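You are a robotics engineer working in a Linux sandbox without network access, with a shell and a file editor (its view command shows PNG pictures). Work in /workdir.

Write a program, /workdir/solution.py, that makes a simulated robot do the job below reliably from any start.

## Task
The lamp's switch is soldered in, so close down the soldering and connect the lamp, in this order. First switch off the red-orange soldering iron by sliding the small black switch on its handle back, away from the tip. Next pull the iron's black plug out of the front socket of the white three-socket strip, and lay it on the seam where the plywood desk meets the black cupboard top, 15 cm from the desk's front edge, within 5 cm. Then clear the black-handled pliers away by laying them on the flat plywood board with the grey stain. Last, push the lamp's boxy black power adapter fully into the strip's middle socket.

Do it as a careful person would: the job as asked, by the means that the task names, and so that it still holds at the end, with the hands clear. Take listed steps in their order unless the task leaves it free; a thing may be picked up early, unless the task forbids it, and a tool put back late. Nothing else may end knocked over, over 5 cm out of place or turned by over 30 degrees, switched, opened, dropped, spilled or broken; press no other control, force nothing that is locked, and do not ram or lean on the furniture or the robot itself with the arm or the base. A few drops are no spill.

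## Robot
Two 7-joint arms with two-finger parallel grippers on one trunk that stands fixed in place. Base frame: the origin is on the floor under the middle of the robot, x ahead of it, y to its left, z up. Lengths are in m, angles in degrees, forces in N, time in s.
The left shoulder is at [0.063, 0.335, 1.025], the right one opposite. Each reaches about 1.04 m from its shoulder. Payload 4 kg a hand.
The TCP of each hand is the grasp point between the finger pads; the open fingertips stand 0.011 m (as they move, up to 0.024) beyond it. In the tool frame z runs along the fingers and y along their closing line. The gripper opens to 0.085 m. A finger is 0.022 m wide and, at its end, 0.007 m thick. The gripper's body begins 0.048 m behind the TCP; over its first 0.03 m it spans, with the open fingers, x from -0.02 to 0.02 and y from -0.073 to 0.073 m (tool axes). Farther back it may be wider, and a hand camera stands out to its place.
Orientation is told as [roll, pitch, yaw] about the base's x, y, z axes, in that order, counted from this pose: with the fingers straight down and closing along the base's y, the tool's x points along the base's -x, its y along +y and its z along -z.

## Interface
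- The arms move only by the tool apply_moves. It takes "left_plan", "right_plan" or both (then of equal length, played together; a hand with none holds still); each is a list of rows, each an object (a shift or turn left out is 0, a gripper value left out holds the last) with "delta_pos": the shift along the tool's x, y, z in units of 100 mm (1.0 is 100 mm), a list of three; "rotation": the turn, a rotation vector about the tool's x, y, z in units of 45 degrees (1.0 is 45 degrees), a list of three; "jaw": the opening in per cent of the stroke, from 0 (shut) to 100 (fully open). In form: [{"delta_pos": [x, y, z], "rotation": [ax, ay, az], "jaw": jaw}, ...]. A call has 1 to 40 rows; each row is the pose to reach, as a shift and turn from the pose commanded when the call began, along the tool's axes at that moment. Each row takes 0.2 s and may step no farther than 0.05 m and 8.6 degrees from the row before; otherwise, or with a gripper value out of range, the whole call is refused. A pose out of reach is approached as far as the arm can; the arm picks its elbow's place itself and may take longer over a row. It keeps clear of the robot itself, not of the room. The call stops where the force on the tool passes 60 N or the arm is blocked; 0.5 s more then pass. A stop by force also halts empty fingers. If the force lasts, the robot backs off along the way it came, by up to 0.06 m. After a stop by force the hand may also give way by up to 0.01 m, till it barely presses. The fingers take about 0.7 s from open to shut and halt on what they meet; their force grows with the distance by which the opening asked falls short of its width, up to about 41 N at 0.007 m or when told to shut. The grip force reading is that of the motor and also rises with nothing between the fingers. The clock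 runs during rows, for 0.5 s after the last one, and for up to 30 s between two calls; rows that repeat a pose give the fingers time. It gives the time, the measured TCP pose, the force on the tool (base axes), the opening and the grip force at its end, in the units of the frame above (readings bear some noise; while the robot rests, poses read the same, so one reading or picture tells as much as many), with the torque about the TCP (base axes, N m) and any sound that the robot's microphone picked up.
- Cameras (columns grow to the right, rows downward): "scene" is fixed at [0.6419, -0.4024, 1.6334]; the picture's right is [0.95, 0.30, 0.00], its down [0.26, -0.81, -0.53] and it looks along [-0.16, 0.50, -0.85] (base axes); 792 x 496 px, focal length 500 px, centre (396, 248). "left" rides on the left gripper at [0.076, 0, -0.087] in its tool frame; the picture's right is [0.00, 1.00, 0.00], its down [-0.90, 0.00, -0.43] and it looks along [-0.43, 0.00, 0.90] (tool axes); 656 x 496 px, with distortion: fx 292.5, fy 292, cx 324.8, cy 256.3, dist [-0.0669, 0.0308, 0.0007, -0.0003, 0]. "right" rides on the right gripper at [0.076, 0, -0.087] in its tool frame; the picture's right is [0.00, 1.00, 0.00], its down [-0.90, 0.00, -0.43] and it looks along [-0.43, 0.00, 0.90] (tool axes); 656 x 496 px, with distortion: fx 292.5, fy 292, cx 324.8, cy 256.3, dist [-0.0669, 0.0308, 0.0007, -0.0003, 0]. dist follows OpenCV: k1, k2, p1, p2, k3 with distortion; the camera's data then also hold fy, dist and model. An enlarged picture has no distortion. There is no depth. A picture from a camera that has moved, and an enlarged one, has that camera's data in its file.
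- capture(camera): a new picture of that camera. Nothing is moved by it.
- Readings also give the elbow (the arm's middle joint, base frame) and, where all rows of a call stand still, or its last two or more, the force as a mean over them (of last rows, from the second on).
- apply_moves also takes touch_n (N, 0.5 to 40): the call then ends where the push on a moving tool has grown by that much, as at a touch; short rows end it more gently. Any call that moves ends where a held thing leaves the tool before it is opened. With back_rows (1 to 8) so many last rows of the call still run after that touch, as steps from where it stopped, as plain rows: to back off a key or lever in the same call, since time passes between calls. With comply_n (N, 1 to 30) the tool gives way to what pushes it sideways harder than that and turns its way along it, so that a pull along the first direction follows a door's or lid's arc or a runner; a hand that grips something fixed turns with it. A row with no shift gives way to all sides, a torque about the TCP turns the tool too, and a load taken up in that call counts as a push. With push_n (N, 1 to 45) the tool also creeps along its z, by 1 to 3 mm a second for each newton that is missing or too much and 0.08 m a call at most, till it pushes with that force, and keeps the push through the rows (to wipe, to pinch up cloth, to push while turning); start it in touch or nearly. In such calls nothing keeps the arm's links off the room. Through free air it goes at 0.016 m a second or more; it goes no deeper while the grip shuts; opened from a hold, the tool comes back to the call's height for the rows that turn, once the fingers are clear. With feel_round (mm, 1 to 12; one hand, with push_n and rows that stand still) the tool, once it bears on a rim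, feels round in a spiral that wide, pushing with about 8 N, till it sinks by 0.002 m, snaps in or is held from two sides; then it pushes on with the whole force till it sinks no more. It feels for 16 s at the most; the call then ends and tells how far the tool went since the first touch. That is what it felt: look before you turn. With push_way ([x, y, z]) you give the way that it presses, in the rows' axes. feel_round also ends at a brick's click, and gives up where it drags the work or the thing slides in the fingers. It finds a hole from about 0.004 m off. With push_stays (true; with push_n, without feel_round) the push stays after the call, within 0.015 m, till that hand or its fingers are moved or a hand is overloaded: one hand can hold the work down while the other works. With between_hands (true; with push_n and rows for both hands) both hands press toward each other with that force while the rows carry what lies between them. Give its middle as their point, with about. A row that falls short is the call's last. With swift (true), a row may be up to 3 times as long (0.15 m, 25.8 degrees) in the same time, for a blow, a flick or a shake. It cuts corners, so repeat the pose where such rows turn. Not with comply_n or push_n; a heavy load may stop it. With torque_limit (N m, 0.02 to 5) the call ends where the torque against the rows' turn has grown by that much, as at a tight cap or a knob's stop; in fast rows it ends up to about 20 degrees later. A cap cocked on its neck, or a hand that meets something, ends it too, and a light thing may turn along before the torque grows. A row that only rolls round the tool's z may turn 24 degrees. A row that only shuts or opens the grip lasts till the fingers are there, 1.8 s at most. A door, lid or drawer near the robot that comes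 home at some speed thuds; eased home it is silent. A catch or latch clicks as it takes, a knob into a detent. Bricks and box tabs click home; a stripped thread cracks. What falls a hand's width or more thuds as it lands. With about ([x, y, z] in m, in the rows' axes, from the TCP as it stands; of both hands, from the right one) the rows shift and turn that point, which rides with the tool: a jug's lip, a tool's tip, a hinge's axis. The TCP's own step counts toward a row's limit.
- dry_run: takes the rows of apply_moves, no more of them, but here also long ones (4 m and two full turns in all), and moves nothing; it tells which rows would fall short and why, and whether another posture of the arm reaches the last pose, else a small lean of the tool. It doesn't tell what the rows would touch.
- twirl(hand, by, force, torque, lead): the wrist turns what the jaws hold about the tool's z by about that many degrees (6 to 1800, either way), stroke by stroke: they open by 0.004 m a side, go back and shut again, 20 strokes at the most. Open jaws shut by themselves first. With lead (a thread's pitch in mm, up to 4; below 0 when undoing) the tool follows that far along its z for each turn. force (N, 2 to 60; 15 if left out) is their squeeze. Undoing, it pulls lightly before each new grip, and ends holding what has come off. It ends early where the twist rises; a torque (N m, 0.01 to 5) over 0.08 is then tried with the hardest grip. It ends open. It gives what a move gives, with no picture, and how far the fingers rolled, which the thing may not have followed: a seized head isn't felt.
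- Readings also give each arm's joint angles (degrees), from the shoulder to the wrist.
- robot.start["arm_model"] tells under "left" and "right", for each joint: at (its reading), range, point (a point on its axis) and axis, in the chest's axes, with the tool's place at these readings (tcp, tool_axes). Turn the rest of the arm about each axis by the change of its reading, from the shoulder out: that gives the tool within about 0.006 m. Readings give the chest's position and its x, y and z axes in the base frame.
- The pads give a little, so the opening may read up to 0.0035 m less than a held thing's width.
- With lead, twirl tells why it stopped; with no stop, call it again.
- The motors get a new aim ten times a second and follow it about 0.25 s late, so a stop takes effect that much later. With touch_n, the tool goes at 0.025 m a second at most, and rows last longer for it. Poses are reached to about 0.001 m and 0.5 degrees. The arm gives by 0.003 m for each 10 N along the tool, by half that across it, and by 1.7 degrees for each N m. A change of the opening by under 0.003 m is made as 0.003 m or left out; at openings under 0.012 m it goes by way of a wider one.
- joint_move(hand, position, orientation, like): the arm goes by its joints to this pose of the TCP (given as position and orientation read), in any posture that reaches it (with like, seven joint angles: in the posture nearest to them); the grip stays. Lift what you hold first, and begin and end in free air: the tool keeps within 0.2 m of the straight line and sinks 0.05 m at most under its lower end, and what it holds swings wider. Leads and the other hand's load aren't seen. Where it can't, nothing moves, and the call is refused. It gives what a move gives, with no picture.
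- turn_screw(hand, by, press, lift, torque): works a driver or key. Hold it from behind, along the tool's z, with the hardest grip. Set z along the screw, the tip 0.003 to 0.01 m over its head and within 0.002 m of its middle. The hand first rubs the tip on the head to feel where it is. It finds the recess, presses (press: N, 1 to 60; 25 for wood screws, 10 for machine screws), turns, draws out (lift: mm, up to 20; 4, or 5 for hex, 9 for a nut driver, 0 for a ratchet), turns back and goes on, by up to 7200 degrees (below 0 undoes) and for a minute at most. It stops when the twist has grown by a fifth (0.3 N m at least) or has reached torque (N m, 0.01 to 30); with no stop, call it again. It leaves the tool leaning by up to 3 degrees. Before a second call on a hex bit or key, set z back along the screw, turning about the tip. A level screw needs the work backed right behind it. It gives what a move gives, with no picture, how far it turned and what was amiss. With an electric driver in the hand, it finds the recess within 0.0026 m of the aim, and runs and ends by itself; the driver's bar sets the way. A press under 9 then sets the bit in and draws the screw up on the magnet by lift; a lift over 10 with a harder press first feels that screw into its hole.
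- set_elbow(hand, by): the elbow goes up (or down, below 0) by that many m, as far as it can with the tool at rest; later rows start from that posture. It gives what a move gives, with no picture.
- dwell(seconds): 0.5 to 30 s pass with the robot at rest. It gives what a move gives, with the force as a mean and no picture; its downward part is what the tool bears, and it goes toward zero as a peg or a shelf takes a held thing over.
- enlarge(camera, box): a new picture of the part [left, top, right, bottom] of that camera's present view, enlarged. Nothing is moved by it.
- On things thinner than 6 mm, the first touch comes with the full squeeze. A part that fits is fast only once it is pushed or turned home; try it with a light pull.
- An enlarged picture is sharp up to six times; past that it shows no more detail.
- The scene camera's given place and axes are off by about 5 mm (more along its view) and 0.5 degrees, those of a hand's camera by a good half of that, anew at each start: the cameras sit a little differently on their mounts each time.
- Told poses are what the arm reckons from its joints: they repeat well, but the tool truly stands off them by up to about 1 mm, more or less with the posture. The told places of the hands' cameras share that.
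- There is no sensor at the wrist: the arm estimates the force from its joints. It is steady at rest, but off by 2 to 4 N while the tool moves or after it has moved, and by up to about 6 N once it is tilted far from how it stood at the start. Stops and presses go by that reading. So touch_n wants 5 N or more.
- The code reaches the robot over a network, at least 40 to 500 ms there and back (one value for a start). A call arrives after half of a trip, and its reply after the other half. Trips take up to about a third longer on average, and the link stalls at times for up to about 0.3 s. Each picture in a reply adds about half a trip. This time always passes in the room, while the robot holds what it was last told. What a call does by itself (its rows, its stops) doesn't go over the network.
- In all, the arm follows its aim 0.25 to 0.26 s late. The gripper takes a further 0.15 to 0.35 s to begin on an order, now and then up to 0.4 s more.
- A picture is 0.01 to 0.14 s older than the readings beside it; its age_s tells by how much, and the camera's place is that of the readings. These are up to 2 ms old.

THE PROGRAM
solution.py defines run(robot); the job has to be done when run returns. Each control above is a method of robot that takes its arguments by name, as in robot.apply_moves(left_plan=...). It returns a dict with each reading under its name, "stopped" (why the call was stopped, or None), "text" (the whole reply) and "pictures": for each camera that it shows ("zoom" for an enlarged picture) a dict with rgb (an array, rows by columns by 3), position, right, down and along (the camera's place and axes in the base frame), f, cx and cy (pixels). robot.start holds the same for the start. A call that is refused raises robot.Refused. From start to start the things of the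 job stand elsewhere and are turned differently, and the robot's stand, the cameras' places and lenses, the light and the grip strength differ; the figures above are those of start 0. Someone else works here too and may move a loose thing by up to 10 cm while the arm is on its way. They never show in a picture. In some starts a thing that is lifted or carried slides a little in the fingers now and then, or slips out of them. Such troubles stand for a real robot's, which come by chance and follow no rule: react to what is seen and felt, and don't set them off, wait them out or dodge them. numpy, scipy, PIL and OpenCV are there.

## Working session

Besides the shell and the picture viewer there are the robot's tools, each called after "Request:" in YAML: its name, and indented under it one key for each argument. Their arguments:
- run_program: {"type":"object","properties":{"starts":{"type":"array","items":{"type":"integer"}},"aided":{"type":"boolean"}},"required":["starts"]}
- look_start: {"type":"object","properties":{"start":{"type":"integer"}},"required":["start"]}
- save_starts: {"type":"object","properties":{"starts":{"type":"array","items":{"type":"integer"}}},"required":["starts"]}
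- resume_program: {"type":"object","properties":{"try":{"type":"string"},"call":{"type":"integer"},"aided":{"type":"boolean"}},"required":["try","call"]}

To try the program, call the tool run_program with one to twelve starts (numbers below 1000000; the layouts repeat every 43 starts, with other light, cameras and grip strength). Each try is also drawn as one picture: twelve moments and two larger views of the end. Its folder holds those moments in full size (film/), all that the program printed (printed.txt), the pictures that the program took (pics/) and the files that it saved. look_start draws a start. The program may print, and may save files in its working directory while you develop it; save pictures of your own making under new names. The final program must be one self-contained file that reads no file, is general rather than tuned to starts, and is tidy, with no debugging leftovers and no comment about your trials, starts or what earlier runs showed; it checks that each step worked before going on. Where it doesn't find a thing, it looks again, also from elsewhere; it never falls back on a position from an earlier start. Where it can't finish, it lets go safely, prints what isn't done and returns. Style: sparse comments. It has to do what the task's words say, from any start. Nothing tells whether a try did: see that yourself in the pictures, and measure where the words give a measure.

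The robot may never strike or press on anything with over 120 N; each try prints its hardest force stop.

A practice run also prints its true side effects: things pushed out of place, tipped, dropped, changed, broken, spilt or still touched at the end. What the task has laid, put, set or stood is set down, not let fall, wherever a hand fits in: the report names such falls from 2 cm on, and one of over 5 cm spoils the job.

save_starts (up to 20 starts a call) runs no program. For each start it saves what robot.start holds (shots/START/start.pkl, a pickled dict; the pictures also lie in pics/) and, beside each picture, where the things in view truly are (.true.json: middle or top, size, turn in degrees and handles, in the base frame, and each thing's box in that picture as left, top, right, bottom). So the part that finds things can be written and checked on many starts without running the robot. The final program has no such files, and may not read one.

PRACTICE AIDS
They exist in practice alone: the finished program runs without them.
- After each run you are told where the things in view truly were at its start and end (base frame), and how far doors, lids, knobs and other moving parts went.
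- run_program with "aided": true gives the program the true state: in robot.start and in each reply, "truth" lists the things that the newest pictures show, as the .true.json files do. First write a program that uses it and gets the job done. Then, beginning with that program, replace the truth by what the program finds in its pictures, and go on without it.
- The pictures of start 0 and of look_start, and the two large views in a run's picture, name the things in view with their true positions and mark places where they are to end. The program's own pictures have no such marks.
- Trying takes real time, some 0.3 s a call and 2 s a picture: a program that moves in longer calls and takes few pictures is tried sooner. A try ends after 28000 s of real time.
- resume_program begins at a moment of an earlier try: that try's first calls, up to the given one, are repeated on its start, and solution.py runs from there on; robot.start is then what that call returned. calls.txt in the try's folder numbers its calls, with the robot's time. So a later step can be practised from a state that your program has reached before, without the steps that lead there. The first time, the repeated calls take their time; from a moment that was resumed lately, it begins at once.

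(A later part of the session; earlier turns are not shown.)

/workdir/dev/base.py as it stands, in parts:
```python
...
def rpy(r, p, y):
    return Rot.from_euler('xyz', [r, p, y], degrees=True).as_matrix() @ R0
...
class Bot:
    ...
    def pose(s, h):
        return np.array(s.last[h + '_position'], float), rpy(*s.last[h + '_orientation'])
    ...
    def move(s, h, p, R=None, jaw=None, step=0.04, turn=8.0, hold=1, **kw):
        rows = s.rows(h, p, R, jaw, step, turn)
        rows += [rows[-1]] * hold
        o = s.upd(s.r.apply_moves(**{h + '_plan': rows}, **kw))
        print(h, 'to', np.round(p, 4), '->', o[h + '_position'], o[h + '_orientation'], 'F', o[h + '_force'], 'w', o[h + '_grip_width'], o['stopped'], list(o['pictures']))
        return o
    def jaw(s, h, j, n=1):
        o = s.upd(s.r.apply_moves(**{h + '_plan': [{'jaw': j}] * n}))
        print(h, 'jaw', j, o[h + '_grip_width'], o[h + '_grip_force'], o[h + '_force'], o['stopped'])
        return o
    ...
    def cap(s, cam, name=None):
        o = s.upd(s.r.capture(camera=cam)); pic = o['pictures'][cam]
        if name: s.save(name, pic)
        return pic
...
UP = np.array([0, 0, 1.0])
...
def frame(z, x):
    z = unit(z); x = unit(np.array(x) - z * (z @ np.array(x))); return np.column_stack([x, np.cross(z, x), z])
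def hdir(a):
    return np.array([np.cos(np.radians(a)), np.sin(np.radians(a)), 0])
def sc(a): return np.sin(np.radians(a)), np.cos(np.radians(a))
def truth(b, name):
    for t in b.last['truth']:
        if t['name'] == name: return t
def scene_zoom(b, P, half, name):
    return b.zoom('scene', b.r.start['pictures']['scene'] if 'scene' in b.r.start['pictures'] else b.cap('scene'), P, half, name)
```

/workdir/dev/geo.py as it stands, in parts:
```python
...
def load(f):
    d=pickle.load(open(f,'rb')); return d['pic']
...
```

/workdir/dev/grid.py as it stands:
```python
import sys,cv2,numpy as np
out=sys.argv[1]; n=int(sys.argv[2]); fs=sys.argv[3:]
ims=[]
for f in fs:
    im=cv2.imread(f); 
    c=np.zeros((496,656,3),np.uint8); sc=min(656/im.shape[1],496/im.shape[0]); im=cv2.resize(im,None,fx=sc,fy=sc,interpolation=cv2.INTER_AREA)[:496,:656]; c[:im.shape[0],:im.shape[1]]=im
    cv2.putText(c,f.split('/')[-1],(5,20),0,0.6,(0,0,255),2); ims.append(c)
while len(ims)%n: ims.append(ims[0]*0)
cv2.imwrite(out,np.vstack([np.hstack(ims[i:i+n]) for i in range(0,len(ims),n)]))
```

```bash
cd /workdir; python3 - <<'E'
import pickle,json,collections
sz=collections.Counter()
for s in list(range(45))+[49]:
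    st=pickle.load(open(f'shots/{s}/start.pkl','rb'))
    T={}
    for c in ['scene','left','right']:
        for t in json.load(open(f'shots/{s}/pics/000_{c}.true.json'))['things']: T[t['name']]=t
    for n in ['soldering iron plug','flat-nose pliers','plywood offcut','lamp power adapter','socket','soldering iron']:
        if n in T: sz[(n,tuple(T[n]['size']))]+=1
    L=st['pictures']['left']
    print(s,[round(x,2) for x in st['left_position']],[round(x) for x in st['left_orientation']],[round(x) for x in st['left_joint angles']],[round(x,2) for x in st['right_position']],[round(x) for x in st['right_orientation']],[round(x) for x in st['right_joint angles']],st['left_grip_width'],L['f'],L['rgb'].shape[:2], T['socket']['centre'] if s>39 else '')
print(sz)
E
cat > dev/ex7.py <<'E'
def run(robot):
    b = Bot(robot)
    piv = np.array([0.6075, -0.2201, 0.75]); d = hdir(8)
    s, c = sc(36)
    R = frame(d * s - UP * c, -d)
    low = R[:, 2] * 0.024 + R[:, 0] * 0.011
    T = piv - d * 0.030 - low
    b.move('right', T + UP * 0.08, R, jaw=100)
    b.move('right', T + UP * 0.002, R, step=0.02)
    b.cap('right', 'p0')
    for j in (60, 50, 40, 0):
        b.jaw('right', j)
        b.cap('right', f'p1_{j}'); print(truth(b, 'flat-nose pliers'), truth(b, 'pliers handle'))
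    b.move('right', T + UP * 0.08, R, step=0.02)
    b.cap('right', 'p2'); print(truth(b, 'flat-nose pliers'), truth(b, 'pliers handle'))
    scene_zoom(b, piv + UP * 0.05, 90, 's3')
    d = hdir(55)
    R = frame(d * s - UP * c, -d)
    low = R[:, 2] * 0.024 + R[:, 0] * 0.011
    T = np.array([0.716, 0.11, 0.768]) - low
    b.move('right', T + UP * 0.06, R)
    b.cap('right', 'p3'); print(truth(b, 'flat-nose pliers'), truth(b, 'pliers handle'))
    b.move('right', T + UP * 0.012, R, step=0.02)
    b.move('right', T - UP * 0.005, R, step=0.002, touch_n=5, hold=0)
    b.cap('right', 'p4'); print(truth(b, 'flat-nose pliers'), truth(b, 'pliers handle'))
    p, _ = b.pose('right')
    b.move('right', p + UP * 0.001, R, jaw=60, hold=4)
    b.move('right', p + UP * 0.08, R, step=0.02)
    b.cap('right', 'p5'); print(truth(b, 'flat-nose pliers'), truth(b, 'pliers handle'))
    b.move('right', [0.45, -0.2, 1.0], rpy(0, 0, 0))
    scene_zoom(b, T, 90, 's4')
E
cat dev/base.py dev/ex7.py > solution.py
```

```text
0 [0.51, 0.4, 1.0] [0, 0, 0] [28, 30, 59, 89, -26, 76, -146] [0.38, -0.01, 1.02] [0, 0, 0] [43, 20, -2, 86, 1, 73, 134] 0.0851 292.5 (496, 656) 
1 [0.47, 0.27, 1.05] [0, 0, 0] [-34, 28, -66, 86, 26, 82, 147] [0.44, -0.13, 1.08] [0, 0, 0] [4, 20, -34, 79, 11, 85, 142] 0.0852 292.5 (496, 656) 
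2 [0.39, 0.24, 1.09] [0, 0, 0] [-105, -34, -76, 92, -33, 96, -152] [0.5, -0.34, 0.98] [0, 0, 0] [-42, 40, -73, 91, 38, 78, 145] 0.0853 292.5 (496, 656) 
3 [0.52, 0.35, 1.03] [0, 0, 0] [33, 28, 57, 83, -24, 81, -156] [0.38, -0.03, 1.06] [0, 0, 0] [38, 18, -7, 84, 2, 79, 135] 0.0853 292.5 (496, 656) 
4 [0.44, 0.32, 1.09] [0, 0, 0] [59, 20, 81, 89, -20, 88, -158] [0.38, -0.02, 1.06] [0, 0, 0] [42, 18, -3, 82, 1, 80, 135] 0.0851 292.5 (496, 656) 
5 [0.47, 0.27, 1.07] [0, 0, 0] [-19, 18, -37, 85, 11, 81, 162] [0.45, -0.07, 1.04] [0, 0, 0] [21, 24, -19, 78, 8, 79, 140] 0.0853 292.5 (496, 656) 
6 [0.17, 0.33, 0.98] [0, 2, 180] [0, -29, 0, 138, 0, 69, 0] [0.17, -0.33, 0.98] [0, 2, -180] [0, -29, 0, 138, 0, 69, 0] 0.0851 292.5 (496, 656) 
7 [0.48, 0.41, 1.06] [0, 0, 0] [35, 25, 70, 87, -24, 85, -144] [0.53, -0.12, 1.02] [0, 0, 0] [2, 34, -39, 72, 21, 81, 141] 0.0851 292.5 (496, 656) 
8 [0.47, 0.42, 1.09] [0, 0, 0] [33, 22, 68, 82, -21, 89, -146] [0.45, -0.08, 1.04] [0, 0, 0] [21, 23, -17, 79, 7, 79, 142] 0.0851 292.5 (496, 656) 
9 [0.52, 0.34, 1.03] [0, 0, 0] [37, 32, 67, 83, -30, 83, -151] [0.45, -0.1, 1.08] [0, 0, 0] [15, 21, -22, 76, 8, 85, 143] 0.0852 292.5 (496, 656) 
10 [0.17, 0.33, 0.98] [0, 2, 180] [0, -29, 0, 138, 0, 69, 0] [0.17, -0.33, 0.98] [0, 2, 180] [0, -29, 0, 138, 0, 69, 0] 0.0851 292.5 (496, 656) 
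11 [0.48, 0.36, 0.99] [0, 0, 0] [41, 28, 67, 96, -27, 74, -148] [0.46, -0.05, 0.99] [0, 0, 0] [22, 28, -21, 81, 10, 73, 136] 0.0851 292.5 (496, 656) 
12 [0.44, 0.44, 1.05] [0, 0, 0] [7, 14, 30, 92, -7, 76, -156] [0.37, -0.05, 1.04] [0, 0, 0] [34, 16, -10, 89, 3, 75, 136] 0.085 292.5 (496, 656) 
13 [0.47, 0.27, 1.07] [0, 0, 0] [-30, 22, -55, 84, 18, 83, 154] [0.44, -0.12, 1.1] [0, 0, 0] [8, 20, -32, 75, 11, 88, 142] 0.0851 292.5 (496, 656) 
14 [0.37, 0.27, 1.02] [0, 0, 0] [-110, -45, -68, 106, -41, 93, -133] [0.5, -0.34, 1.02] [0, 0, 0] [42, 29, 67, 89, -27, 80, -153] 0.0851 292.5 (496, 656) 
15 [0.46, 0.29, 1.03] [0, 0, 0] [133, -40, 88, 94, 40, 88, 133] [0.37, -0.05, 1.03] [0, 0, 0] [35, 17, -9, 90, 3, 73, 136] 0.0852 292.5 (496, 656) 
16 [0.54, 0.53, 1.03] [0, 0, 0] [2, 34, 46, 72, -24, 84, -139] [0.54, -0.09, 1.0] [0, 0, 0] [9, 36, -33, 70, 19, 78, 140] 0.0853 292.5 (496, 656) 
17 [0.5, 0.33, 1.05] [0, 0, 0] [37, 24, 55, 85, -20, 81, -161] [0.37, -0.04, 1.06] [0, 0, 0] [40, 17, -3, 84, 1, 80, 136] 0.0851 292.5 (496, 656) 
18 [0.47, 0.41, 1.09] [0, 0, 0] [34, 23, 69, 82, -22, 89, -146] [0.45, -0.07, 1.07] [0, 0, 0] [23, 23, -17, 73, 7, 85, 141] 0.0851 292.5 (496, 656) 
19 [0.47, 0.27, 1.03] [0, 0, 0] [-8, 17, -20, 90, 6, 74, 166] [0.46, -0.07, 1.08] [0, 0, 0] [24, 24, -16, 70, 6, 87, 141] 0.0853 292.5 (496, 656) 
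20 [0.39, 0.24, 1.06] [0, 0, 0] [-106, -36, -76, 98, -35, 92, -148] [0.5, -0.34, 0.98] [0, 0, 0] [-42, 40, -73, 91, 38, 78, 145] 0.0851 292.5 (496, 656) 
21 [0.53, 0.34, 0.99] [0, 0, 0] [-37, 36, -60, 85, 32, 77, 154] [0.45, -0.1, 1.07] [0, 0, 0] [16, 21, -23, 77, 8, 83, 142] 0.0853 292.5 (496, 656) 
22 [0.56, 0.5, 1.0] [0, 0, 0] [7, 37, 49, 72, -28, 82, -140] [0.37, -0.03, 1.03] [0, 0, 0] [39, 18, -6, 88, 2, 74, 135] 0.0853 292.5 (496, 656) 
23 [0.49, 0.39, 1.0] [0, 0, 0] [33, 28, 62, 93, -25, 75, -146] [0.45, -0.09, 1.06] [0, 0, 0] [14, 23, -26, 78, 10, 81, 140] 0.085 292.5 (496, 656) 
24 [0.43, 0.33, 1.06] [0, 0, 0] [123, -43, 76, 95, 42, 96, 133] [0.45, -0.08, 1.06] [0, 0, 0] [22, 23, -16, 77, 6, 81, 142] 0.0851 292.5 (496, 656) 
25 [0.49, 0.39, 1.0] [0, 0, 0] [32, 28, 61, 93, -25, 74, -147] [0.45, -0.09, 1.03] [0, 0, 0] [12, 24, -29, 81, 12, 77, 138] 0.0851 292.5 (496, 656) 
26 [0.38, 0.26, 1.01] [0, 0, 0] [-110, -46, -70, 107, -43, 92, -133] [0.5, -0.34, 1.01] [0, 0, 0] [-40, 33, -64, 88, 30, 78, 153] 0.0852 292.5 (496, 656) 
27 [0.52, 0.35, 1.06] [0, 0, 0] [36, 30, 66, 81, -27, 86, -151] [0.45, -0.11, 1.09] [0, 0, 0] [13, 20, -25, 75, 8, 87, 143] 0.0851 292.5 (496, 656) 
28 [0.5, 0.46, 1.04] [0, 0, 0] [20, 30, 62, 82, -26, 84, -139] [0.54, -0.08, 0.99] [0, 0, 0] [10, 37, -32, 70, 19, 78, 139] 0.0852 292.5 (496, 656) 
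29 [0.54, 0.4, 1.01] [0, 0, 0] [26, 33, 59, 82, -28, 81, -147] [0.45, -0.1, 1.06] [0, 0, 0] [15, 21, -23, 80, 8, 81, 142] 0.0852 292.5 (496, 656) 
30 [0.17, 0.33, 0.98] [0, 2, 180] [0, -29, 0, 138, 0, 69, 0] [0.17, -0.33, 0.98] [0, 2, -180] [0, -29, 0, 138, 0, 69, 0] 0.0852 292.5 (496, 656) 
31 [0.52, 0.46, 1.02] [0, 0, 0] [18, 30, 55, 82, -25, 80, -142] [0.46, -0.06, 1.09] [0, 0, 0] [14, 27, -35, 69, 15, 89, 134] 0.0852 292.5 (496, 656) 
32 [0.53, 0.53, 1.02] [0, 0, 0] [2, 33, 46, 75, -24, 81, -137] [0.45, -0.09, 1.1] [0, 0, 0] [19, 22, -20, 71, 7, 88, 142] 0.0853 292.5 (496, 656) 
33 [0.54, 0.32, 1.0] [0, 0, 0] [-28, 35, -51, 81, 27, 77, 156] [0.45, -0.11, 1.09] [0, 0, 0] [12, 20, -26, 76, 9, 85, 143] 0.0853 292.5 (496, 656) 
34 [0.47, 0.42, 1.04] [0, 0, 0] [37, 28, 76, 91, -28, 83, -138] [0.45, -0.08, 1.05] [0, 0, 0] [19, 24, -21, 78, 8, 80, 140] 0.0853 292.5 (496, 656) 
35 [0.45, 0.31, 1.05] [0, 0, 0] [-48, 30, -80, 92, 30, 83, 146] [0.45, -0.07, 1.09] [0, 0, 0] [23, 24, -18, 70, 7, 87, 141] 0.0851 292.5 (496, 656) 
36 [0.52, 0.43, 1.09] [0, 0, 0] [15, 25, 47, 72, -18, 90, -152] [0.44, -0.12, 1.09] [0, 0, 0] [7, 20, -31, 77, 10, 86, 143] 0.0851 292.5 (496, 656) 
37 [0.47, 0.41, 1.09] [0, 0, 0] [24, 18, 50, 82, -14, 86, -154] [0.46, -0.05, 1.02] [0, 0, 0] [28, 26, -11, 79, 5, 76, 141] 0.0852 292.5 (496, 656) 
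38 [0.48, 0.4, 1.04] [0, 0, 0] [16, 19, 36, 88, -11, 77, -160] [0.38, -0.03, 1.01] [0, 0, 0] [40, 20, -5, 90, 2, 71, 134] 0.0851 292.5 (496, 656) 
39 [0.5, 0.42, 1.0] [0, 0, 0] [21, 27, 50, 90, -21, 73, -148] [0.37, -0.05, 1.07] [0, 0, 0] [36, 16, -8, 83, 2, 81, 136] 0.0853 292.5 (496, 656) 
40 [0.5, 0.38, 1.0] [0, 0, 0] [24, 24, 44, 91, -17, 72, -157] [0.45, -0.09, 1.08] [0, 0, 0] [21, 21, -16, 74, 6, 86, 143] 0.0852 292.5 (496, 656) [0.745, 0.36, 0.776]
41 [0.51, 0.37, 1.02] [0, 0, 0] [30, 27, 54, 88, -22, 77, -154] [0.54, -0.08, 1.01] [0, 0, 0] [14, 36, -27, 66, 16, 82, 141] 0.0853 292.5 (496, 656) [0.745, 0.31, 0.776]
42 [0.47, 0.27, 1.08] [0, 0, 0] [-16, 17, -32, 83, 9, 82, 163] [0.45, -0.07, 1.06] [0, 0, 0] [23, 24, -16, 76, 6, 82, 141] 0.0851 292.5 (496, 656) [0.745, 0.31, 0.776]
43 [0.55, 0.4, 1.01] [0, 0, 0] [15, 30, 39, 78, -19, 79, -156] [0.38, -0.01, 1.02] [0, 0, 0] [45, 21, -1, 86, 0, 73, 134] 0.0853 292.5 (496, 656) [0.745, 0.36, 0.776]
44 [0.47, 0.27, 1.1] [0, 0, 0] [-33, 25, -64, 79, 22, 90, 150] [0.44, -0.13, 1.05] [0, 0, 0] [1, 21, -37, 85, 13, 78, 141] 0.0851 292.5 (496, 656) [0.795, 0.31, 0.776]
49 [0.17, 0.33, 0.98] [0, 2, -180] [0, -29, 0, 138, 0, 69, 0] [0.17, -0.33, 0.98] [0, 2, -180] [0, -29, 0, 138, 0, 69, 0] 0.0851 292.5 (496, 656) [0.745, 0.26, 0.776]
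Counter({('soldering iron plug', (0.036, 0.04, 0.042)): 46, ('flat-nose pliers', (0.067, 0.168, 0.011)): 46, ('plywood offcut', (0.22, 0.15, 0.018)): 46, ('lamp power adapter', (0.04, 0.062, 0.048)): 46, ('socket', (0.084, 0.084, 0.008)): 46, ('soldering iron', (0.24, 0.033, 0.033)): 28})
```

Request:
resume_program:
  try: "005_start0"
  call: 65
  aided: true

```text
start 0: the program ran to its end; ended at 115 s after 26 calls; force stops 0; side effects: none; picture: runs/010_start0/film.png
truly, at the start (base frame, m): soldering iron switch middle [0.468, 0.046, 0.784], slid to 0.007 (shut 0.0, open 0.007); soldering iron plug middle [0.655, 0.36, 0.783], turned 180.0 degrees; flat-nose pliers middle [0.573, -0.199, 0.756], turned -90.0 degrees; plywood offcut middle [0.716, 0.11, 0.759], turned -86.0 degrees; lamp power adapter middle [0.516, 0.325, 0.77], turned -58.0 degrees; socket middle [0.745, 0.36, 0.776], turned 180.0 degrees; soldering iron cord middle [0.576, 0.486, 0.757]; soldering iron middle [0.47, 0.061, 0.766], turned -96.0 degrees; wired switch rocker middle [0.442, -0.129, 0.765], turned to -8.0 degrees (shut -8.0, open 8.0); wired rocker switch middle [0.448, -0.122, 0.759], turned -36.0 degrees; lamp return wire middle [0.483, -0.089, 0.754]; switch wire middle [0.485, -0.094, 0.755]; supply return wire middle [0.431, -0.107, 0.737]; threaded heat-shrink sleeve middle [0.509, -0.09, 0.757], turned -147.0 degrees; threaded heat-shrink sleeve middle [0.505, -0.086, 0.753], turned -164.0 degrees; lamp lead fork middle [0.527, -0.071, 0.756], turned -131.0 degrees
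truly, at the end (base frame, m): soldering iron switch middle [0.469, 0.053, 0.784], slid to -0.0 (shut 0.0, open 0.007); soldering iron plug middle [0.6, 0.271, 0.77], turned 179.0 degrees; flat-nose pliers middle [0.585, -0.2, 0.756], turned -70.0 degrees; plywood offcut middle [0.716, 0.11, 0.759], turned -86.0 degrees; lamp power adapter middle [0.516, 0.325, 0.77], turned -58.0 degrees; socket middle [0.745, 0.36, 0.776], turned 180.0 degrees; wired switch rocker middle [0.442, -0.129, 0.765], turned to -8.0 degrees (shut -8.0, open 8.0); wired rocker switch middle [0.448, -0.122, 0.759], turned -36.0 degrees; soldering iron cord middle [0.571, 0.449, 0.755]; switch wire middle [0.485, -0.094, 0.755]; lamp return wire middle [0.483, -0.089, 0.754]; twisted wire joint middle [0.433, -0.088, 0.751], turned 134.0 degrees; threaded heat-shrink sleeve middle [0.509, -0.09, 0.757], turned -147.0 degrees; pliers handle middle [0.572, -0.231, 0.755], turned to 0.0 degrees (shut 0.0, open 44.0); threaded heat-shrink sleeve middle [0.505, -0.086, 0.753], turned -164.0 degrees; threaded heat-shrink sleeve middle [0.429, -0.125, 0.732], turned 165.0 degrees
truly, parts that move: soldering iron switch slides from 0 (shut) to 7 (open) mm: 7 at the start, -0 to 7 on the way, -0 at the end; wired switch rocker turns from -8 (shut) to 8 (open) degrees: -8 at the start, -8 to -8 on the way, -8 at the end; pliers handle turns from 0 (shut) to 44 (open) degrees: 41 at the start, -0 to 41 on the way, 0 at the end; spare switch rocker turns from -8 (shut) to 8 (open) degrees: -8 at the start, -8 to -8 on the way, -8 at the end; heat gun switch slides from 0 (shut) to 9 (open) mm: 0 at the start, 0 to 0 on the way, 0 at the end
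w 1 (right hand): the held thing left the tool; the commanded pose is now the measured one
{'name': 'flat-nose pliers', 'centre': [0.587, -0.211, 0.756], 'size': [0.067, 0.168, 0.011], 'yaw': -71.0, 'tilt': 0, 'foot_top_z': [0.75, 0.761]} {'name': 'pliers handle', 'centre': [0.574, -0.241, 0.755], 'moves': 'turns', 'axis': [0.0, 0.0, 1.0], 'pivot': [0.627, -0.218, 0.756], 'now': 0.0, 'shut_open': [0.0, 44.0]}
right jaw 0 0.0 29.8 [1.3, -0.5, 1.0] None
{'name': 'flat-nose pliers', 'centre': [0.585, -0.2, 0.756], 'size': [0.067, 0.168, 0.011], 'yaw': -70.0, 'tilt': 0, 'foot_top_z': [0.75, 0.761]} {'name': 'pliers handle', 'centre': [0.572, -0.231, 0.755], 'moves': 'turns', 'axis': [0.0, 0.0, 1.0], 'pivot': [0.625, -0.207, 0.756], 'now': -0.0, 'shut_open': [0.0, 44.0]}
right to [ 0.5726 -0.225   0.8559] -> [0.5733, -0.2256, 0.8553] [0.2, -36.1, 7.9] F [0.9, -0.2, -0.3] w 0.0 None []
{'name': 'flat-nose pliers', 'centre': [0.585, -0.2, 0.756], 'size': [0.067, 0.168, 0.011], 'yaw': -70.0, 'tilt': 0, 'foot_top_z': [0.75, 0.761]} {'name': 'pliers handle', 'centre': [0.572, -0.231, 0.755], 'moves': 'turns', 'axis': [0.0, 0.0, 1.0], 'pivot': [0.625, -0.207, 0.756], 'now': 0.0, 'shut_open': [0.0, 44.0]}
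right to [0.713  0.1057 0.8539] -> [0.7127, 0.1069, 0.8527] [0.2, -35.8, 55.0] F [0.2, -0.5, 1.6] w 0.0 None []
{'name': 'flat-nose pliers', 'centre': [0.585, -0.2, 0.756], 'size': [0.067, 0.168, 0.011], 'yaw': -70.0, 'tilt': 0, 'foot_top_z': [0.75, 0.761]} None
right to [0.713  0.1057 0.8059] -> [0.7131, 0.105, 0.8062] [-0.2, -36.0, 55.3] F [0.3, 0.8, 2.1] w 0.0 None []
right to [0.713  0.1057 0.7889] -> [0.7127, 0.1056, 0.7939] [-0.1, -35.9, 54.6] F [-0.1, 1.6, 2.2] w 0.0 stopped in row 9 (right hand): the force on the tool changed by as much as was asked; the commanded pose now lies on the row's line, as far along as the tool got []
{'name': 'flat-nose pliers', 'centre': [0.585, -0.2, 0.756], 'size': [0.067, 0.168, 0.011], 'yaw': -70.0, 'tilt': 0, 'foot_top_z': [0.75, 0.761]} None
right to [0.7127 0.1056 0.7949] -> [0.7123, 0.1057, 0.7943] [0.2, -36.1, 55.0] F [0.7, 0.1, 1.7] w 0.0517 None []
right to [0.7127 0.1056 0.8739] -> [0.7129, 0.1055, 0.8745] [0.2, -36.1, 55.0] F [0.9, 0.3, 0.6] w 0.0517 None []
{'name': 'flat-nose pliers', 'centre': [0.585, -0.2, 0.756], 'size': [0.067, 0.168, 0.011], 'yaw': -70.0, 'tilt': 0, 'foot_top_z': [0.75, 0.761]} None
right to [ 0.45 -0.2   1.  ] -> [0.4494, -0.1991, 1.0002] [-0.3, -0.4, -0.2] F [0.4, -0.2, 0.4] w 0.0517 None []
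```

```bash
cd /workdir; head -14 runs/010_start0/printed.txt | cut -c1-420; cd runs/010_start0; python3 ../../dev/grid.py ../../dev/m1.png 3 p0.png p1_60.png p1_50.png p1_40.png p1_0.png p2.png
```

```text
right to [ 0.5726 -0.225   0.8559] -> [0.5726, -0.2252, 0.8563] [0.3, -36.0, 7.9] F [1.3, 0.1, 0.5] w 0.0851 None []
right to [ 0.5726 -0.225   0.7779] -> [0.5728, -0.2251, 0.7772] [-0.4, -35.9, 8.2] F [1.4, -0.6, 1.2] w 0.0851 None []
right jaw 60 0.0517 1.7 [0.0, 0.3, 7.2] None
{'name': 'flat-nose pliers', 'centre': [0.584, -0.208, 0.756], 'size': [0.067, 0.168, 0.011], 'yaw': -76.0, 'tilt': 0, 'foot_top_z': [0.75, 0.761]} {'name': 'pliers handle', 'centre': [0.573, -0.246, 0.755], 'moves': 'turns', 'axis': [0.0, 0.0, 1.0], 'pivot': [0.624, -0.219, 0.756], 'now': 9.3, 'shut_open': [0.0, 44.0]}
right jaw 50 0.0426 3.8 [0.0, -0.5, 9.6] None
{'name': 'flat-nose pliers', 'centre': [0.587, -0.211, 0.756], 'size': [0.067, 0.168, 0.011], 'yaw': -71.0, 'tilt': 0, 'foot_top_z': [0.75, 0.761]} {'name': 'pliers handle', 'centre': [0.574, -0.241, 0.755], 'moves': 'turns', 'axis': [0.0, 0.0, 1.0], 'pivot': [0.627, -0.219, 0.756], 'now': -0.0, 'shut_open': [0.0, 44.0]}
right jaw 40 0.0346 0.1 [0.3, -0.9, -0.4] stopped in row 1 (right hand): the held thing left the tool; the commanded pose is now the measured one
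{'name': 'flat-nose pliers', 'centre': [0.587, -0.211, 0.756], 'size': [0.067, 0.168, 0.011], 'yaw': -71.0, 'tilt': 0, 'foot_top_z': [0.75, 0.761]} {'name': 'pliers handle', 'centre': [0.574, -0.241, 0.755], 'moves': 'turns', 'axis': [0.0, 0.0, 1.0], 'pivot': [0.627, -0.218, 0.756], 'now': 0.0, 'shut_open': [0.0, 44.0]}
right jaw 0 0.0 29.8 [1.3, -0.5, 1.0] None
{'name': 'flat-nose pliers', 'centre': [0.585, -0.2, 0.756], 'size': [0.067, 0.168, 0.011], 'yaw': -70.0, 'tilt': 0, 'foot_top_z': [0.75, 0.761]} {'name': 'pliers handle', 'centre': [0.572, -0.231, 0.755], 'moves': 'turns', 'axis': [0.0, 0.0, 1.0], 'pivot': [0.625, -0.207, 0.756], 'now': -0.0, 'shut_open': [0.0, 44.0]}
right to [ 0.5726 -0.225   0.8559] -> [0.5733, -0.2256, 0.8553] [0.2, -36.1, 7.9] F [0.9, -0.2, -0.3] w 0.0 None []
{'name': 'flat-nose pliers', 'centre': [0.585, -0.2, 0.756], 'size': [0.067, 0.168, 0.011], 'yaw': -70.0, 'tilt': 0, 'foot_top_z': [0.75, 0.761]} {'name': 'pliers handle', 'centre': [0.572, -0.231, 0.755], 'moves': 'turns', 'axis': [0.0, 0.0, 1.0], 'pivot': [0.625, -0.207, 0.756], 'now': 0.0, 'shut_open': [0.0, 44.0]}
right to [0.713  0.1057 0.8539] -> [0.7127, 0.1069, 0.8527] [0.2, -35.8, 55.0] F [0.2, -0.5, 1.6] w 0.0 None []
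{'name': 'flat-nose pliers', 'centre': [0.585, -0.2, 0.756], 'size': [0.067, 0.168, 0.011], 'yaw': -70.0, 'tilt': 0, 'foot_top_z': [0.75, 0.761]} None
```

View /workdir/dev/m1.png

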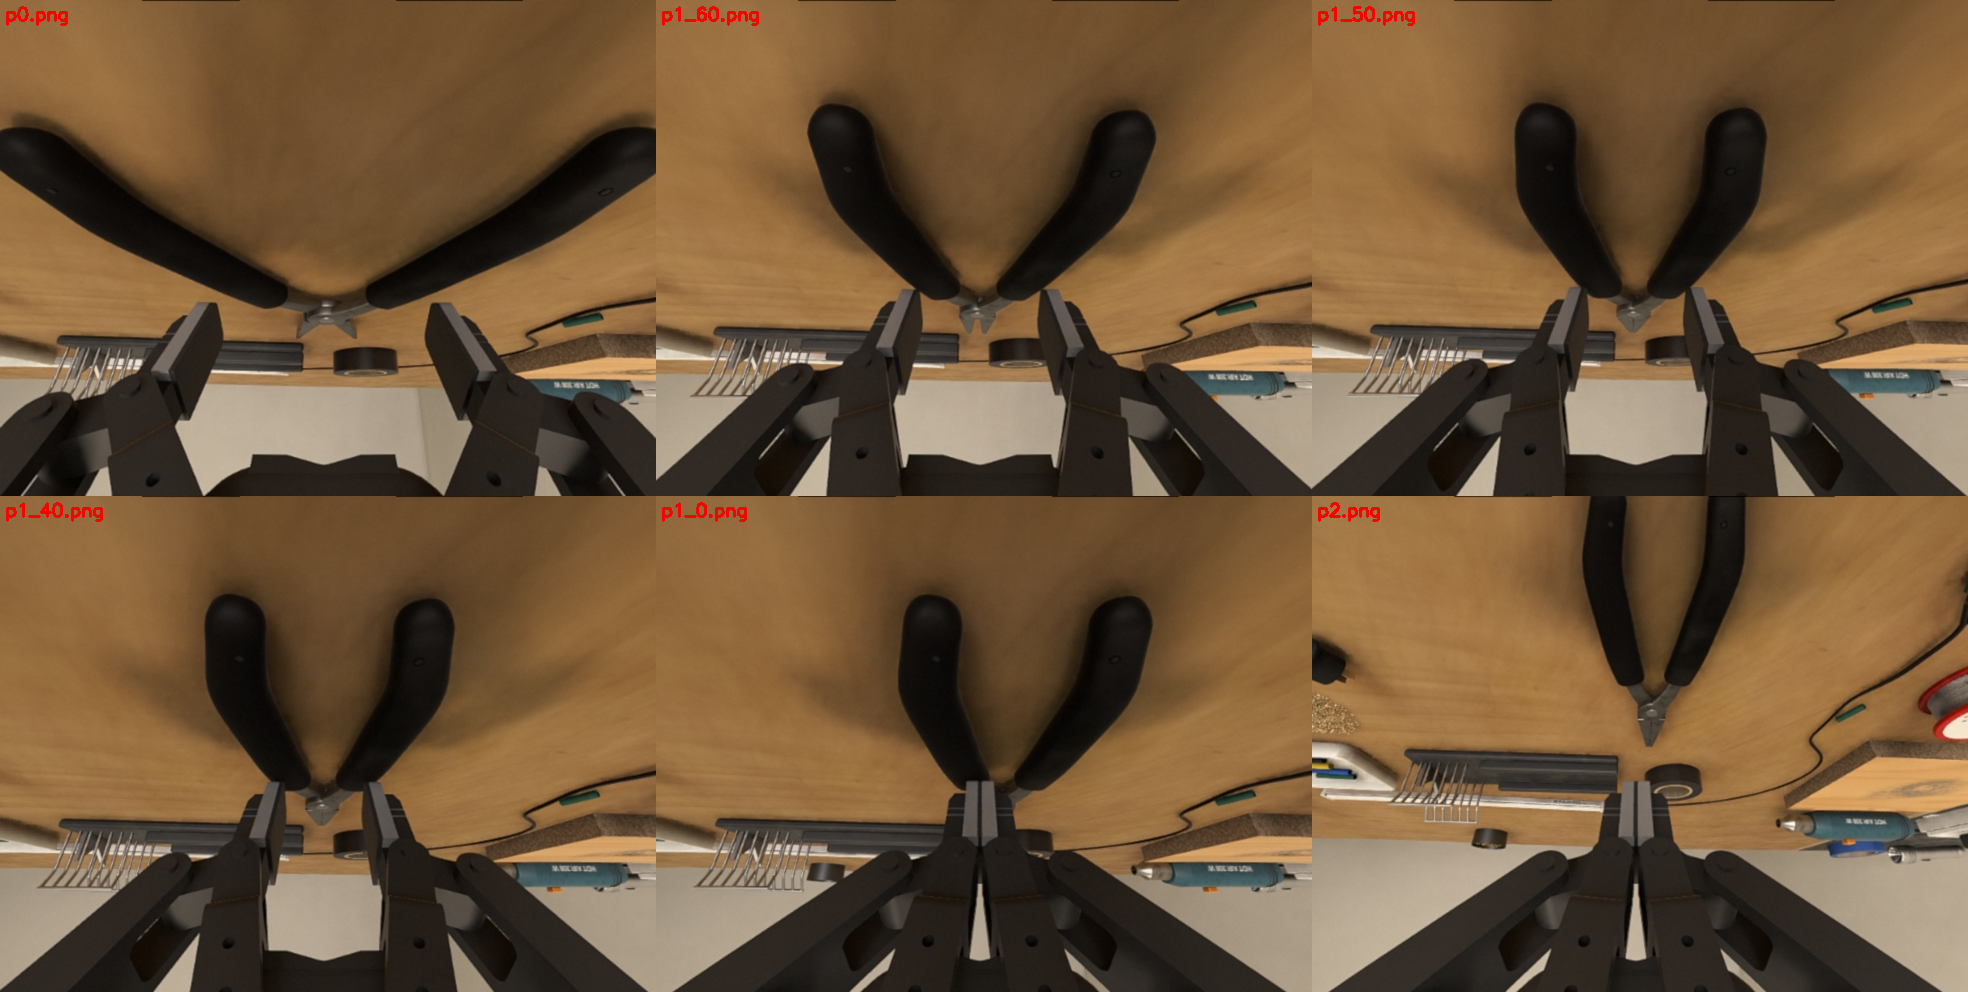

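```bash
cd /workdir; python3 - <<'E'
import pickle,numpy as np,cv2,sys
sys.path.insert(0,'dev')
from base import *
tiles=[]
for s in range(16):
    st=pickle.load(open(f'shots/{s}/start.pkl','rb'))
    out=[]
    for h in ['left','right']:
        p=st['pictures'][h]; R=rpy(*st[h+'_orientation']); 
        out.append((np.round(R.T@(p['position']-st[h+'_position'])*1000,1).tolist(),np.round(R.T@p['along'],4).tolist(),p['cx'],p['cy']))
    print(s,out)
    im=st['pictures']['left']['rgb'][:,:,::-1]
    t=np.hstack([im[285:415,150:240],im[285:415,410:500]]); t=cv2.resize(t,None,fx=2.2,fy=2.2,interpolation=cv2.INTER_CUBIC)
    cv2.line(t,(0,33),(400,33),(0,0,255),1); cv2.line(t,(152,0),(152,100),(0,0,255),1)
    tiles.append(t)
cv2.imwrite('dev/m1.png',np.vstack([np.hstack(tiles[i:i+4]) for i in range(0,16,4)]))
E
```

```text
0 [([75.7, 0.2, -87.0], [-0.4298, -0.0009, 0.903], 324.8, 256.3), ([77.1, 0.3, -86.5], [-0.4305, -0.0006, 0.9025], 324.8, 256.3)]
1 [([77.2, -0.2, -87.1], [-0.4288, -0.0002, 0.9034], 324.8, 256.3), ([75.8, -0.3, -86.7], [-0.4299, -0.0004, 0.9029], 324.8, 256.3)]
2 [([76.8, -0.5, -86.8], [-0.4305, 0.0003, 0.9027], 324.8, 256.3), ([75.8, 0.4, -86.8], [-0.4315, 0.0011, 0.9022], 324.8, 256.3)]
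3 [([75.9, 0.2, -87.0], [-0.4312, 0.0016, 0.9022], 324.8, 256.3), ([76.6, 0.3, -86.9], [-0.431, 0.0016, 0.9024], 324.8, 256.3)]
4 [([76.0, 0.4, -87.0], [-0.4302, -0.0004, 0.9028], 324.8, 256.3), ([76.6, -0.3, -86.5], [-0.43, -0.001, 0.9029], 324.8, 256.3)]
5 [([77.0, 0.0, -87.0], [-0.4314, -0.0006, 0.9022], 324.8, 256.3), ([76.0, 0.0, -86.5], [-0.4307, 0.0005, 0.9025], 324.8, 256.3)]
6 [([75.8, 0.5, -86.7], [-0.4289, 0.0001, 0.9033], 324.8, 256.3), ([76.6, 0.1, -87.1], [-0.4293, 0.0004, 0.9031], 324.8, 256.3)]
7 [([77.7, 1.2, -86.6], [-0.4303, 0.0001, 0.9026], 324.8, 256.3), ([76.4, -0.5, -86.7], [-0.4297, 0.0013, 0.9029], 324.8, 256.3)]
8 [([77.0, 0.6, -86.9], [-0.4298, -0.0008, 0.903], 324.8, 256.3), ([76.1, -0.8, -86.6], [-0.4306, 0.0001, 0.9025], 324.8, 256.3)]
9 [([76.9, -0.2, -86.8], [-0.4293, 0.001, 0.9032], 324.8, 256.3), ([75.8, 0.1, -86.8], [-0.4288, 0.0004, 0.9034], 324.8, 256.3)]
10 [([76.7, -0.5, -86.8], [-0.4295, -0.0009, 0.9031], 324.8, 256.3), ([76.1, 0.1, -86.5], [-0.4298, 0.0002, 0.9029], 324.8, 256.3)]
11 [([76.0, -0.3, -87.0], [-0.4299, 0.0002, 0.903], 324.8, 256.3), ([76.4, 0.4, -86.7], [-0.4294, -0.0007, 0.9031], 324.8, 256.3)]
12 [([75.7, 0.2, -87.1], [-0.4289, -0.0009, 0.9033], 324.8, 256.3), ([76.8, 0.4, -86.8], [-0.4297, -0.0001, 0.903], 324.8, 256.3)]
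13 [([77.0, -0.1, -87.2], [-0.4296, 0.0011, 0.9031], 324.8, 256.3), ([75.6, -0.3, -86.6], [-0.4293, 0.0019, 0.9032], 324.8, 256.3)]
14 [([75.4, -0.6, -87.2], [-0.4311, 0.0011, 0.9024], 324.8, 256.3), ([76.6, 0.6, -86.7], [-0.4319, 0.0017, 0.902], 324.8, 256.3)]
15 [([76.6, -0.5, -87.0], [-0.4302, -0.0002, 0.9028], 324.8, 256.3), ([76.1, 0.5, -86.7], [-0.4301, -0.0007, 0.9028], 324.8, 256.3)]
```

View /workdir/dev/m1.png

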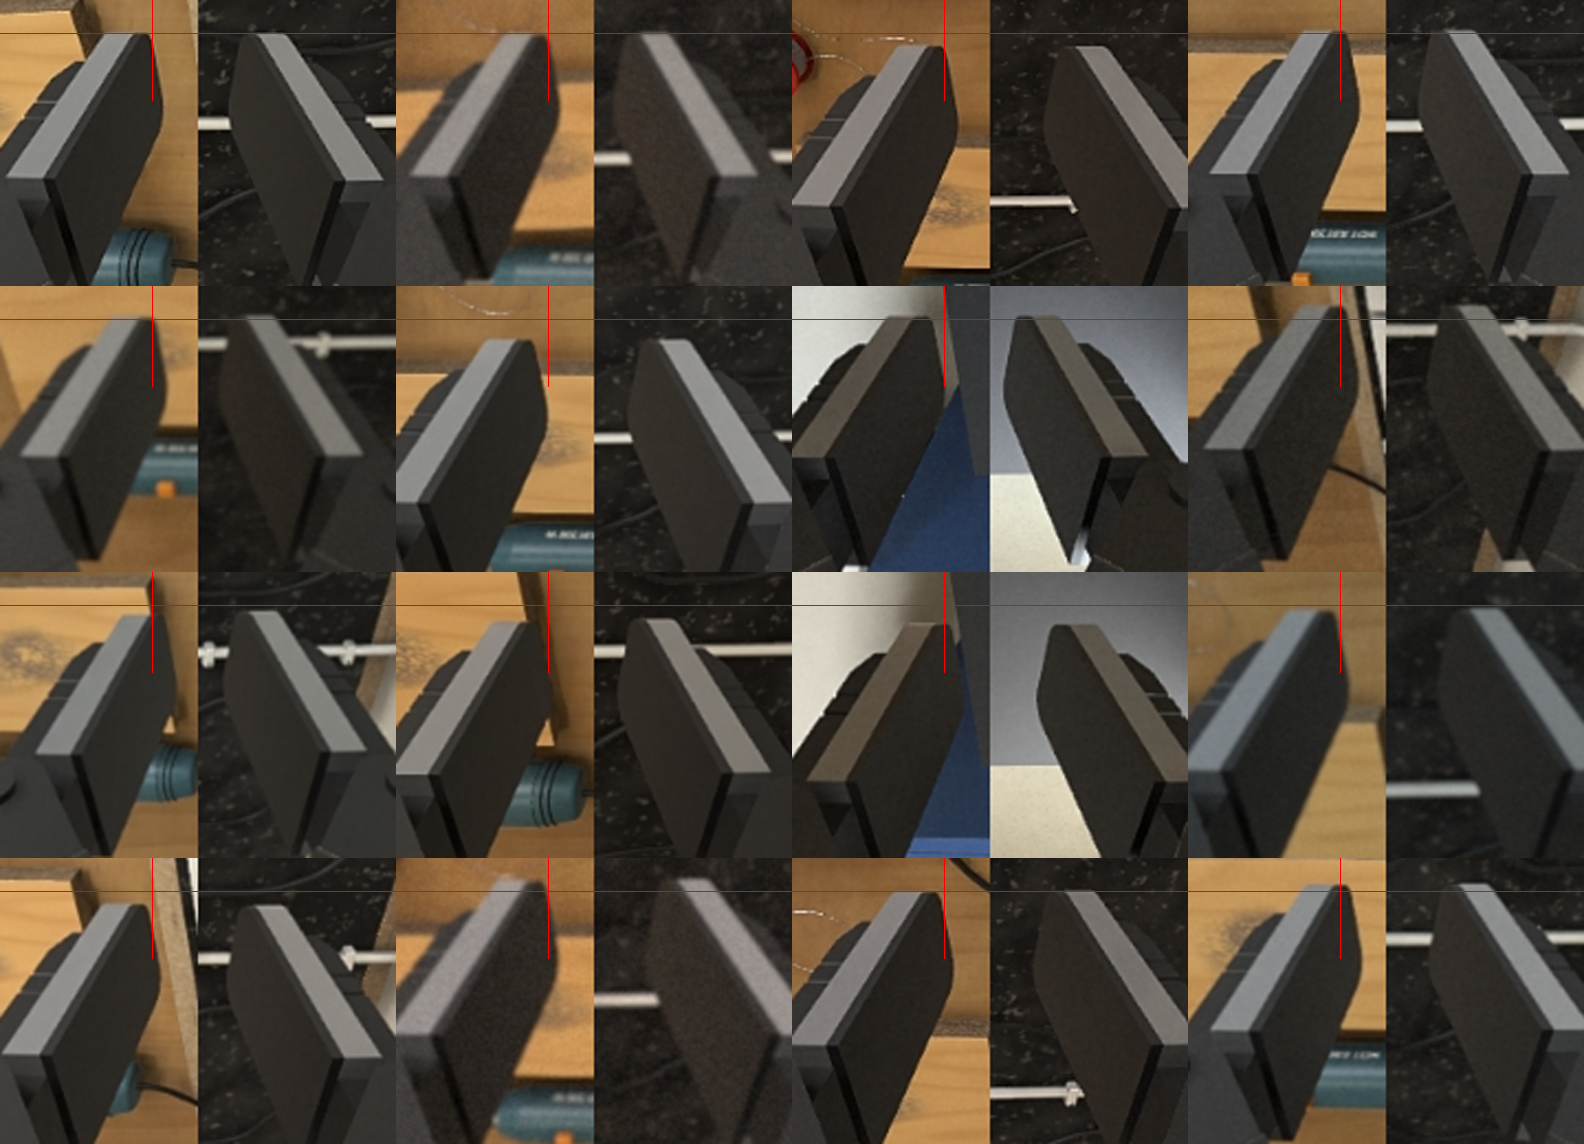

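```bash
cd /workdir; python3 - <<'E'
import pickle,numpy as np,glob,sys
sys.path.insert(0,'dev')
from base import *
for f in ['003_start0/ad0','003_start0/ad1','003_start0/ad2','003_start0/ad3','003_start0/so0','003_start0/pl0','006_start0/a0','006_start0/a2','003_start0/ir0','003_start0/ir1','003_start0/pi0','006_start0/r1']:
    d=pickle.load(open(f'runs/{f}.pkl','rb')); p=d['pic']; st=d['state']; h='right' if f.split('/')[1][:2] in('ir','pi','r1') else 'left'
    R=rpy(*st[h+'_orientation']); print(f,h,np.round(R.T@(p['position']-st[h+'_position'])*1000,1),np.round(R.T@p['along'],4),np.round(R.T@p['right'],4))
E
grep -c . runs/006_start0/printed.txt; python3 - <<'E'
import pickle
d=pickle.load(open('/workdir/runs/006_start0/a2.pkl','rb'))['state']; print(d['left_joint angles'])
d=pickle.load(open('/workdir/runs/006_start0/a0.pkl','rb'))['state']; print(d['left_joint angles'])
d=pickle.load(open('/workdir/runs/004_start0/l1.pkl','rb'))['state']; print(d['left_joint angles'],d['right_joint angles'])
d=pickle.load(open('/workdir/runs/004_start0/l3.pkl','rb'))['state']; print(d['left_joint angles'])
E
```

```text
003_start0/ad0 left [ 75.9   0.5 -87.1] [-4.312e-01 -5.000e-04  9.022e-01] [-2.e-04  1.e+00  4.e-04]
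003_start0/ad1 left [ 76.1   0.9 -86.9] [-4.303e-01 -1.000e-04  9.027e-01] [-0.e+00  1.e+00  1.e-04]
003_start0/ad2 left [ 75.8   0.2 -86.5] [-0.4303 -0.0019  0.9027] [-0.0015  1.      0.0013]
003_start0/ad3 left [ 76.4   0.3 -87.1] [-4.304e-01  4.000e-04  9.027e-01] [ 5.e-04  1.e+00 -2.e-04]
003_start0/so0 left [ 75.8  -0.  -86.8] [-0.4308 -0.0011  0.9025] [-1.4000e-03  1.0001e+00  6.0000e-04]
003_start0/pl0 left [ 76.4   0.9 -87.4] [-4.289e-01 -4.000e-04  9.034e-01] [3.e-04 1.e+00 6.e-04]
006_start0/a0 left [ 76.2   0.6 -87. ] [-4.316e-01  5.000e-04  9.019e-01] [-1.e-04  1.e+00 -5.e-04]
006_start0/a2 left [ 75.4   0.1 -86.5] [-4.311e-01 -9.000e-04  9.022e-01] [2.0e-04 1.0e+00 1.1e-03]
003_start0/ir0 right [ 76.8   0.1 -86.8] [-4.320e-01 -5.000e-04  9.018e-01] [-0.0011  1.     -0.    ]
003_start0/ir1 right [ 76.6   0.1 -86.9] [-4.306e-01 -7.000e-04  9.025e-01] [3.e-04 1.e+00 1.e-03]
003_start0/pi0 right [ 76.8   0.2 -86.7] [-0.4314 -0.0015  0.9022] [-5.0e-04  1.0e+00  1.4e-03]
006_start0/r1 right [ 76.7   0.5 -86.8] [-4.295e-01 -6.000e-04  9.030e-01] [-1.e-04  1.e+00  6.e-04]
13
[12.7, 45.2, 25.6, 102.2, -110.9, 18.7, -75.2]
[36.0, 76.0, 46.0, 55.9, -10.0, 95.9, -129.7]
[11.6, 46.2, 11.6, 109.2, -63.7, 49.4, -33.4] [40.5, 43.8, -1.5, 83.1, 1.4, 53.0, 131.7]
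[13.5, 54.8, 33.9, 71.8, -31.1, 62.3, -66.7]
```

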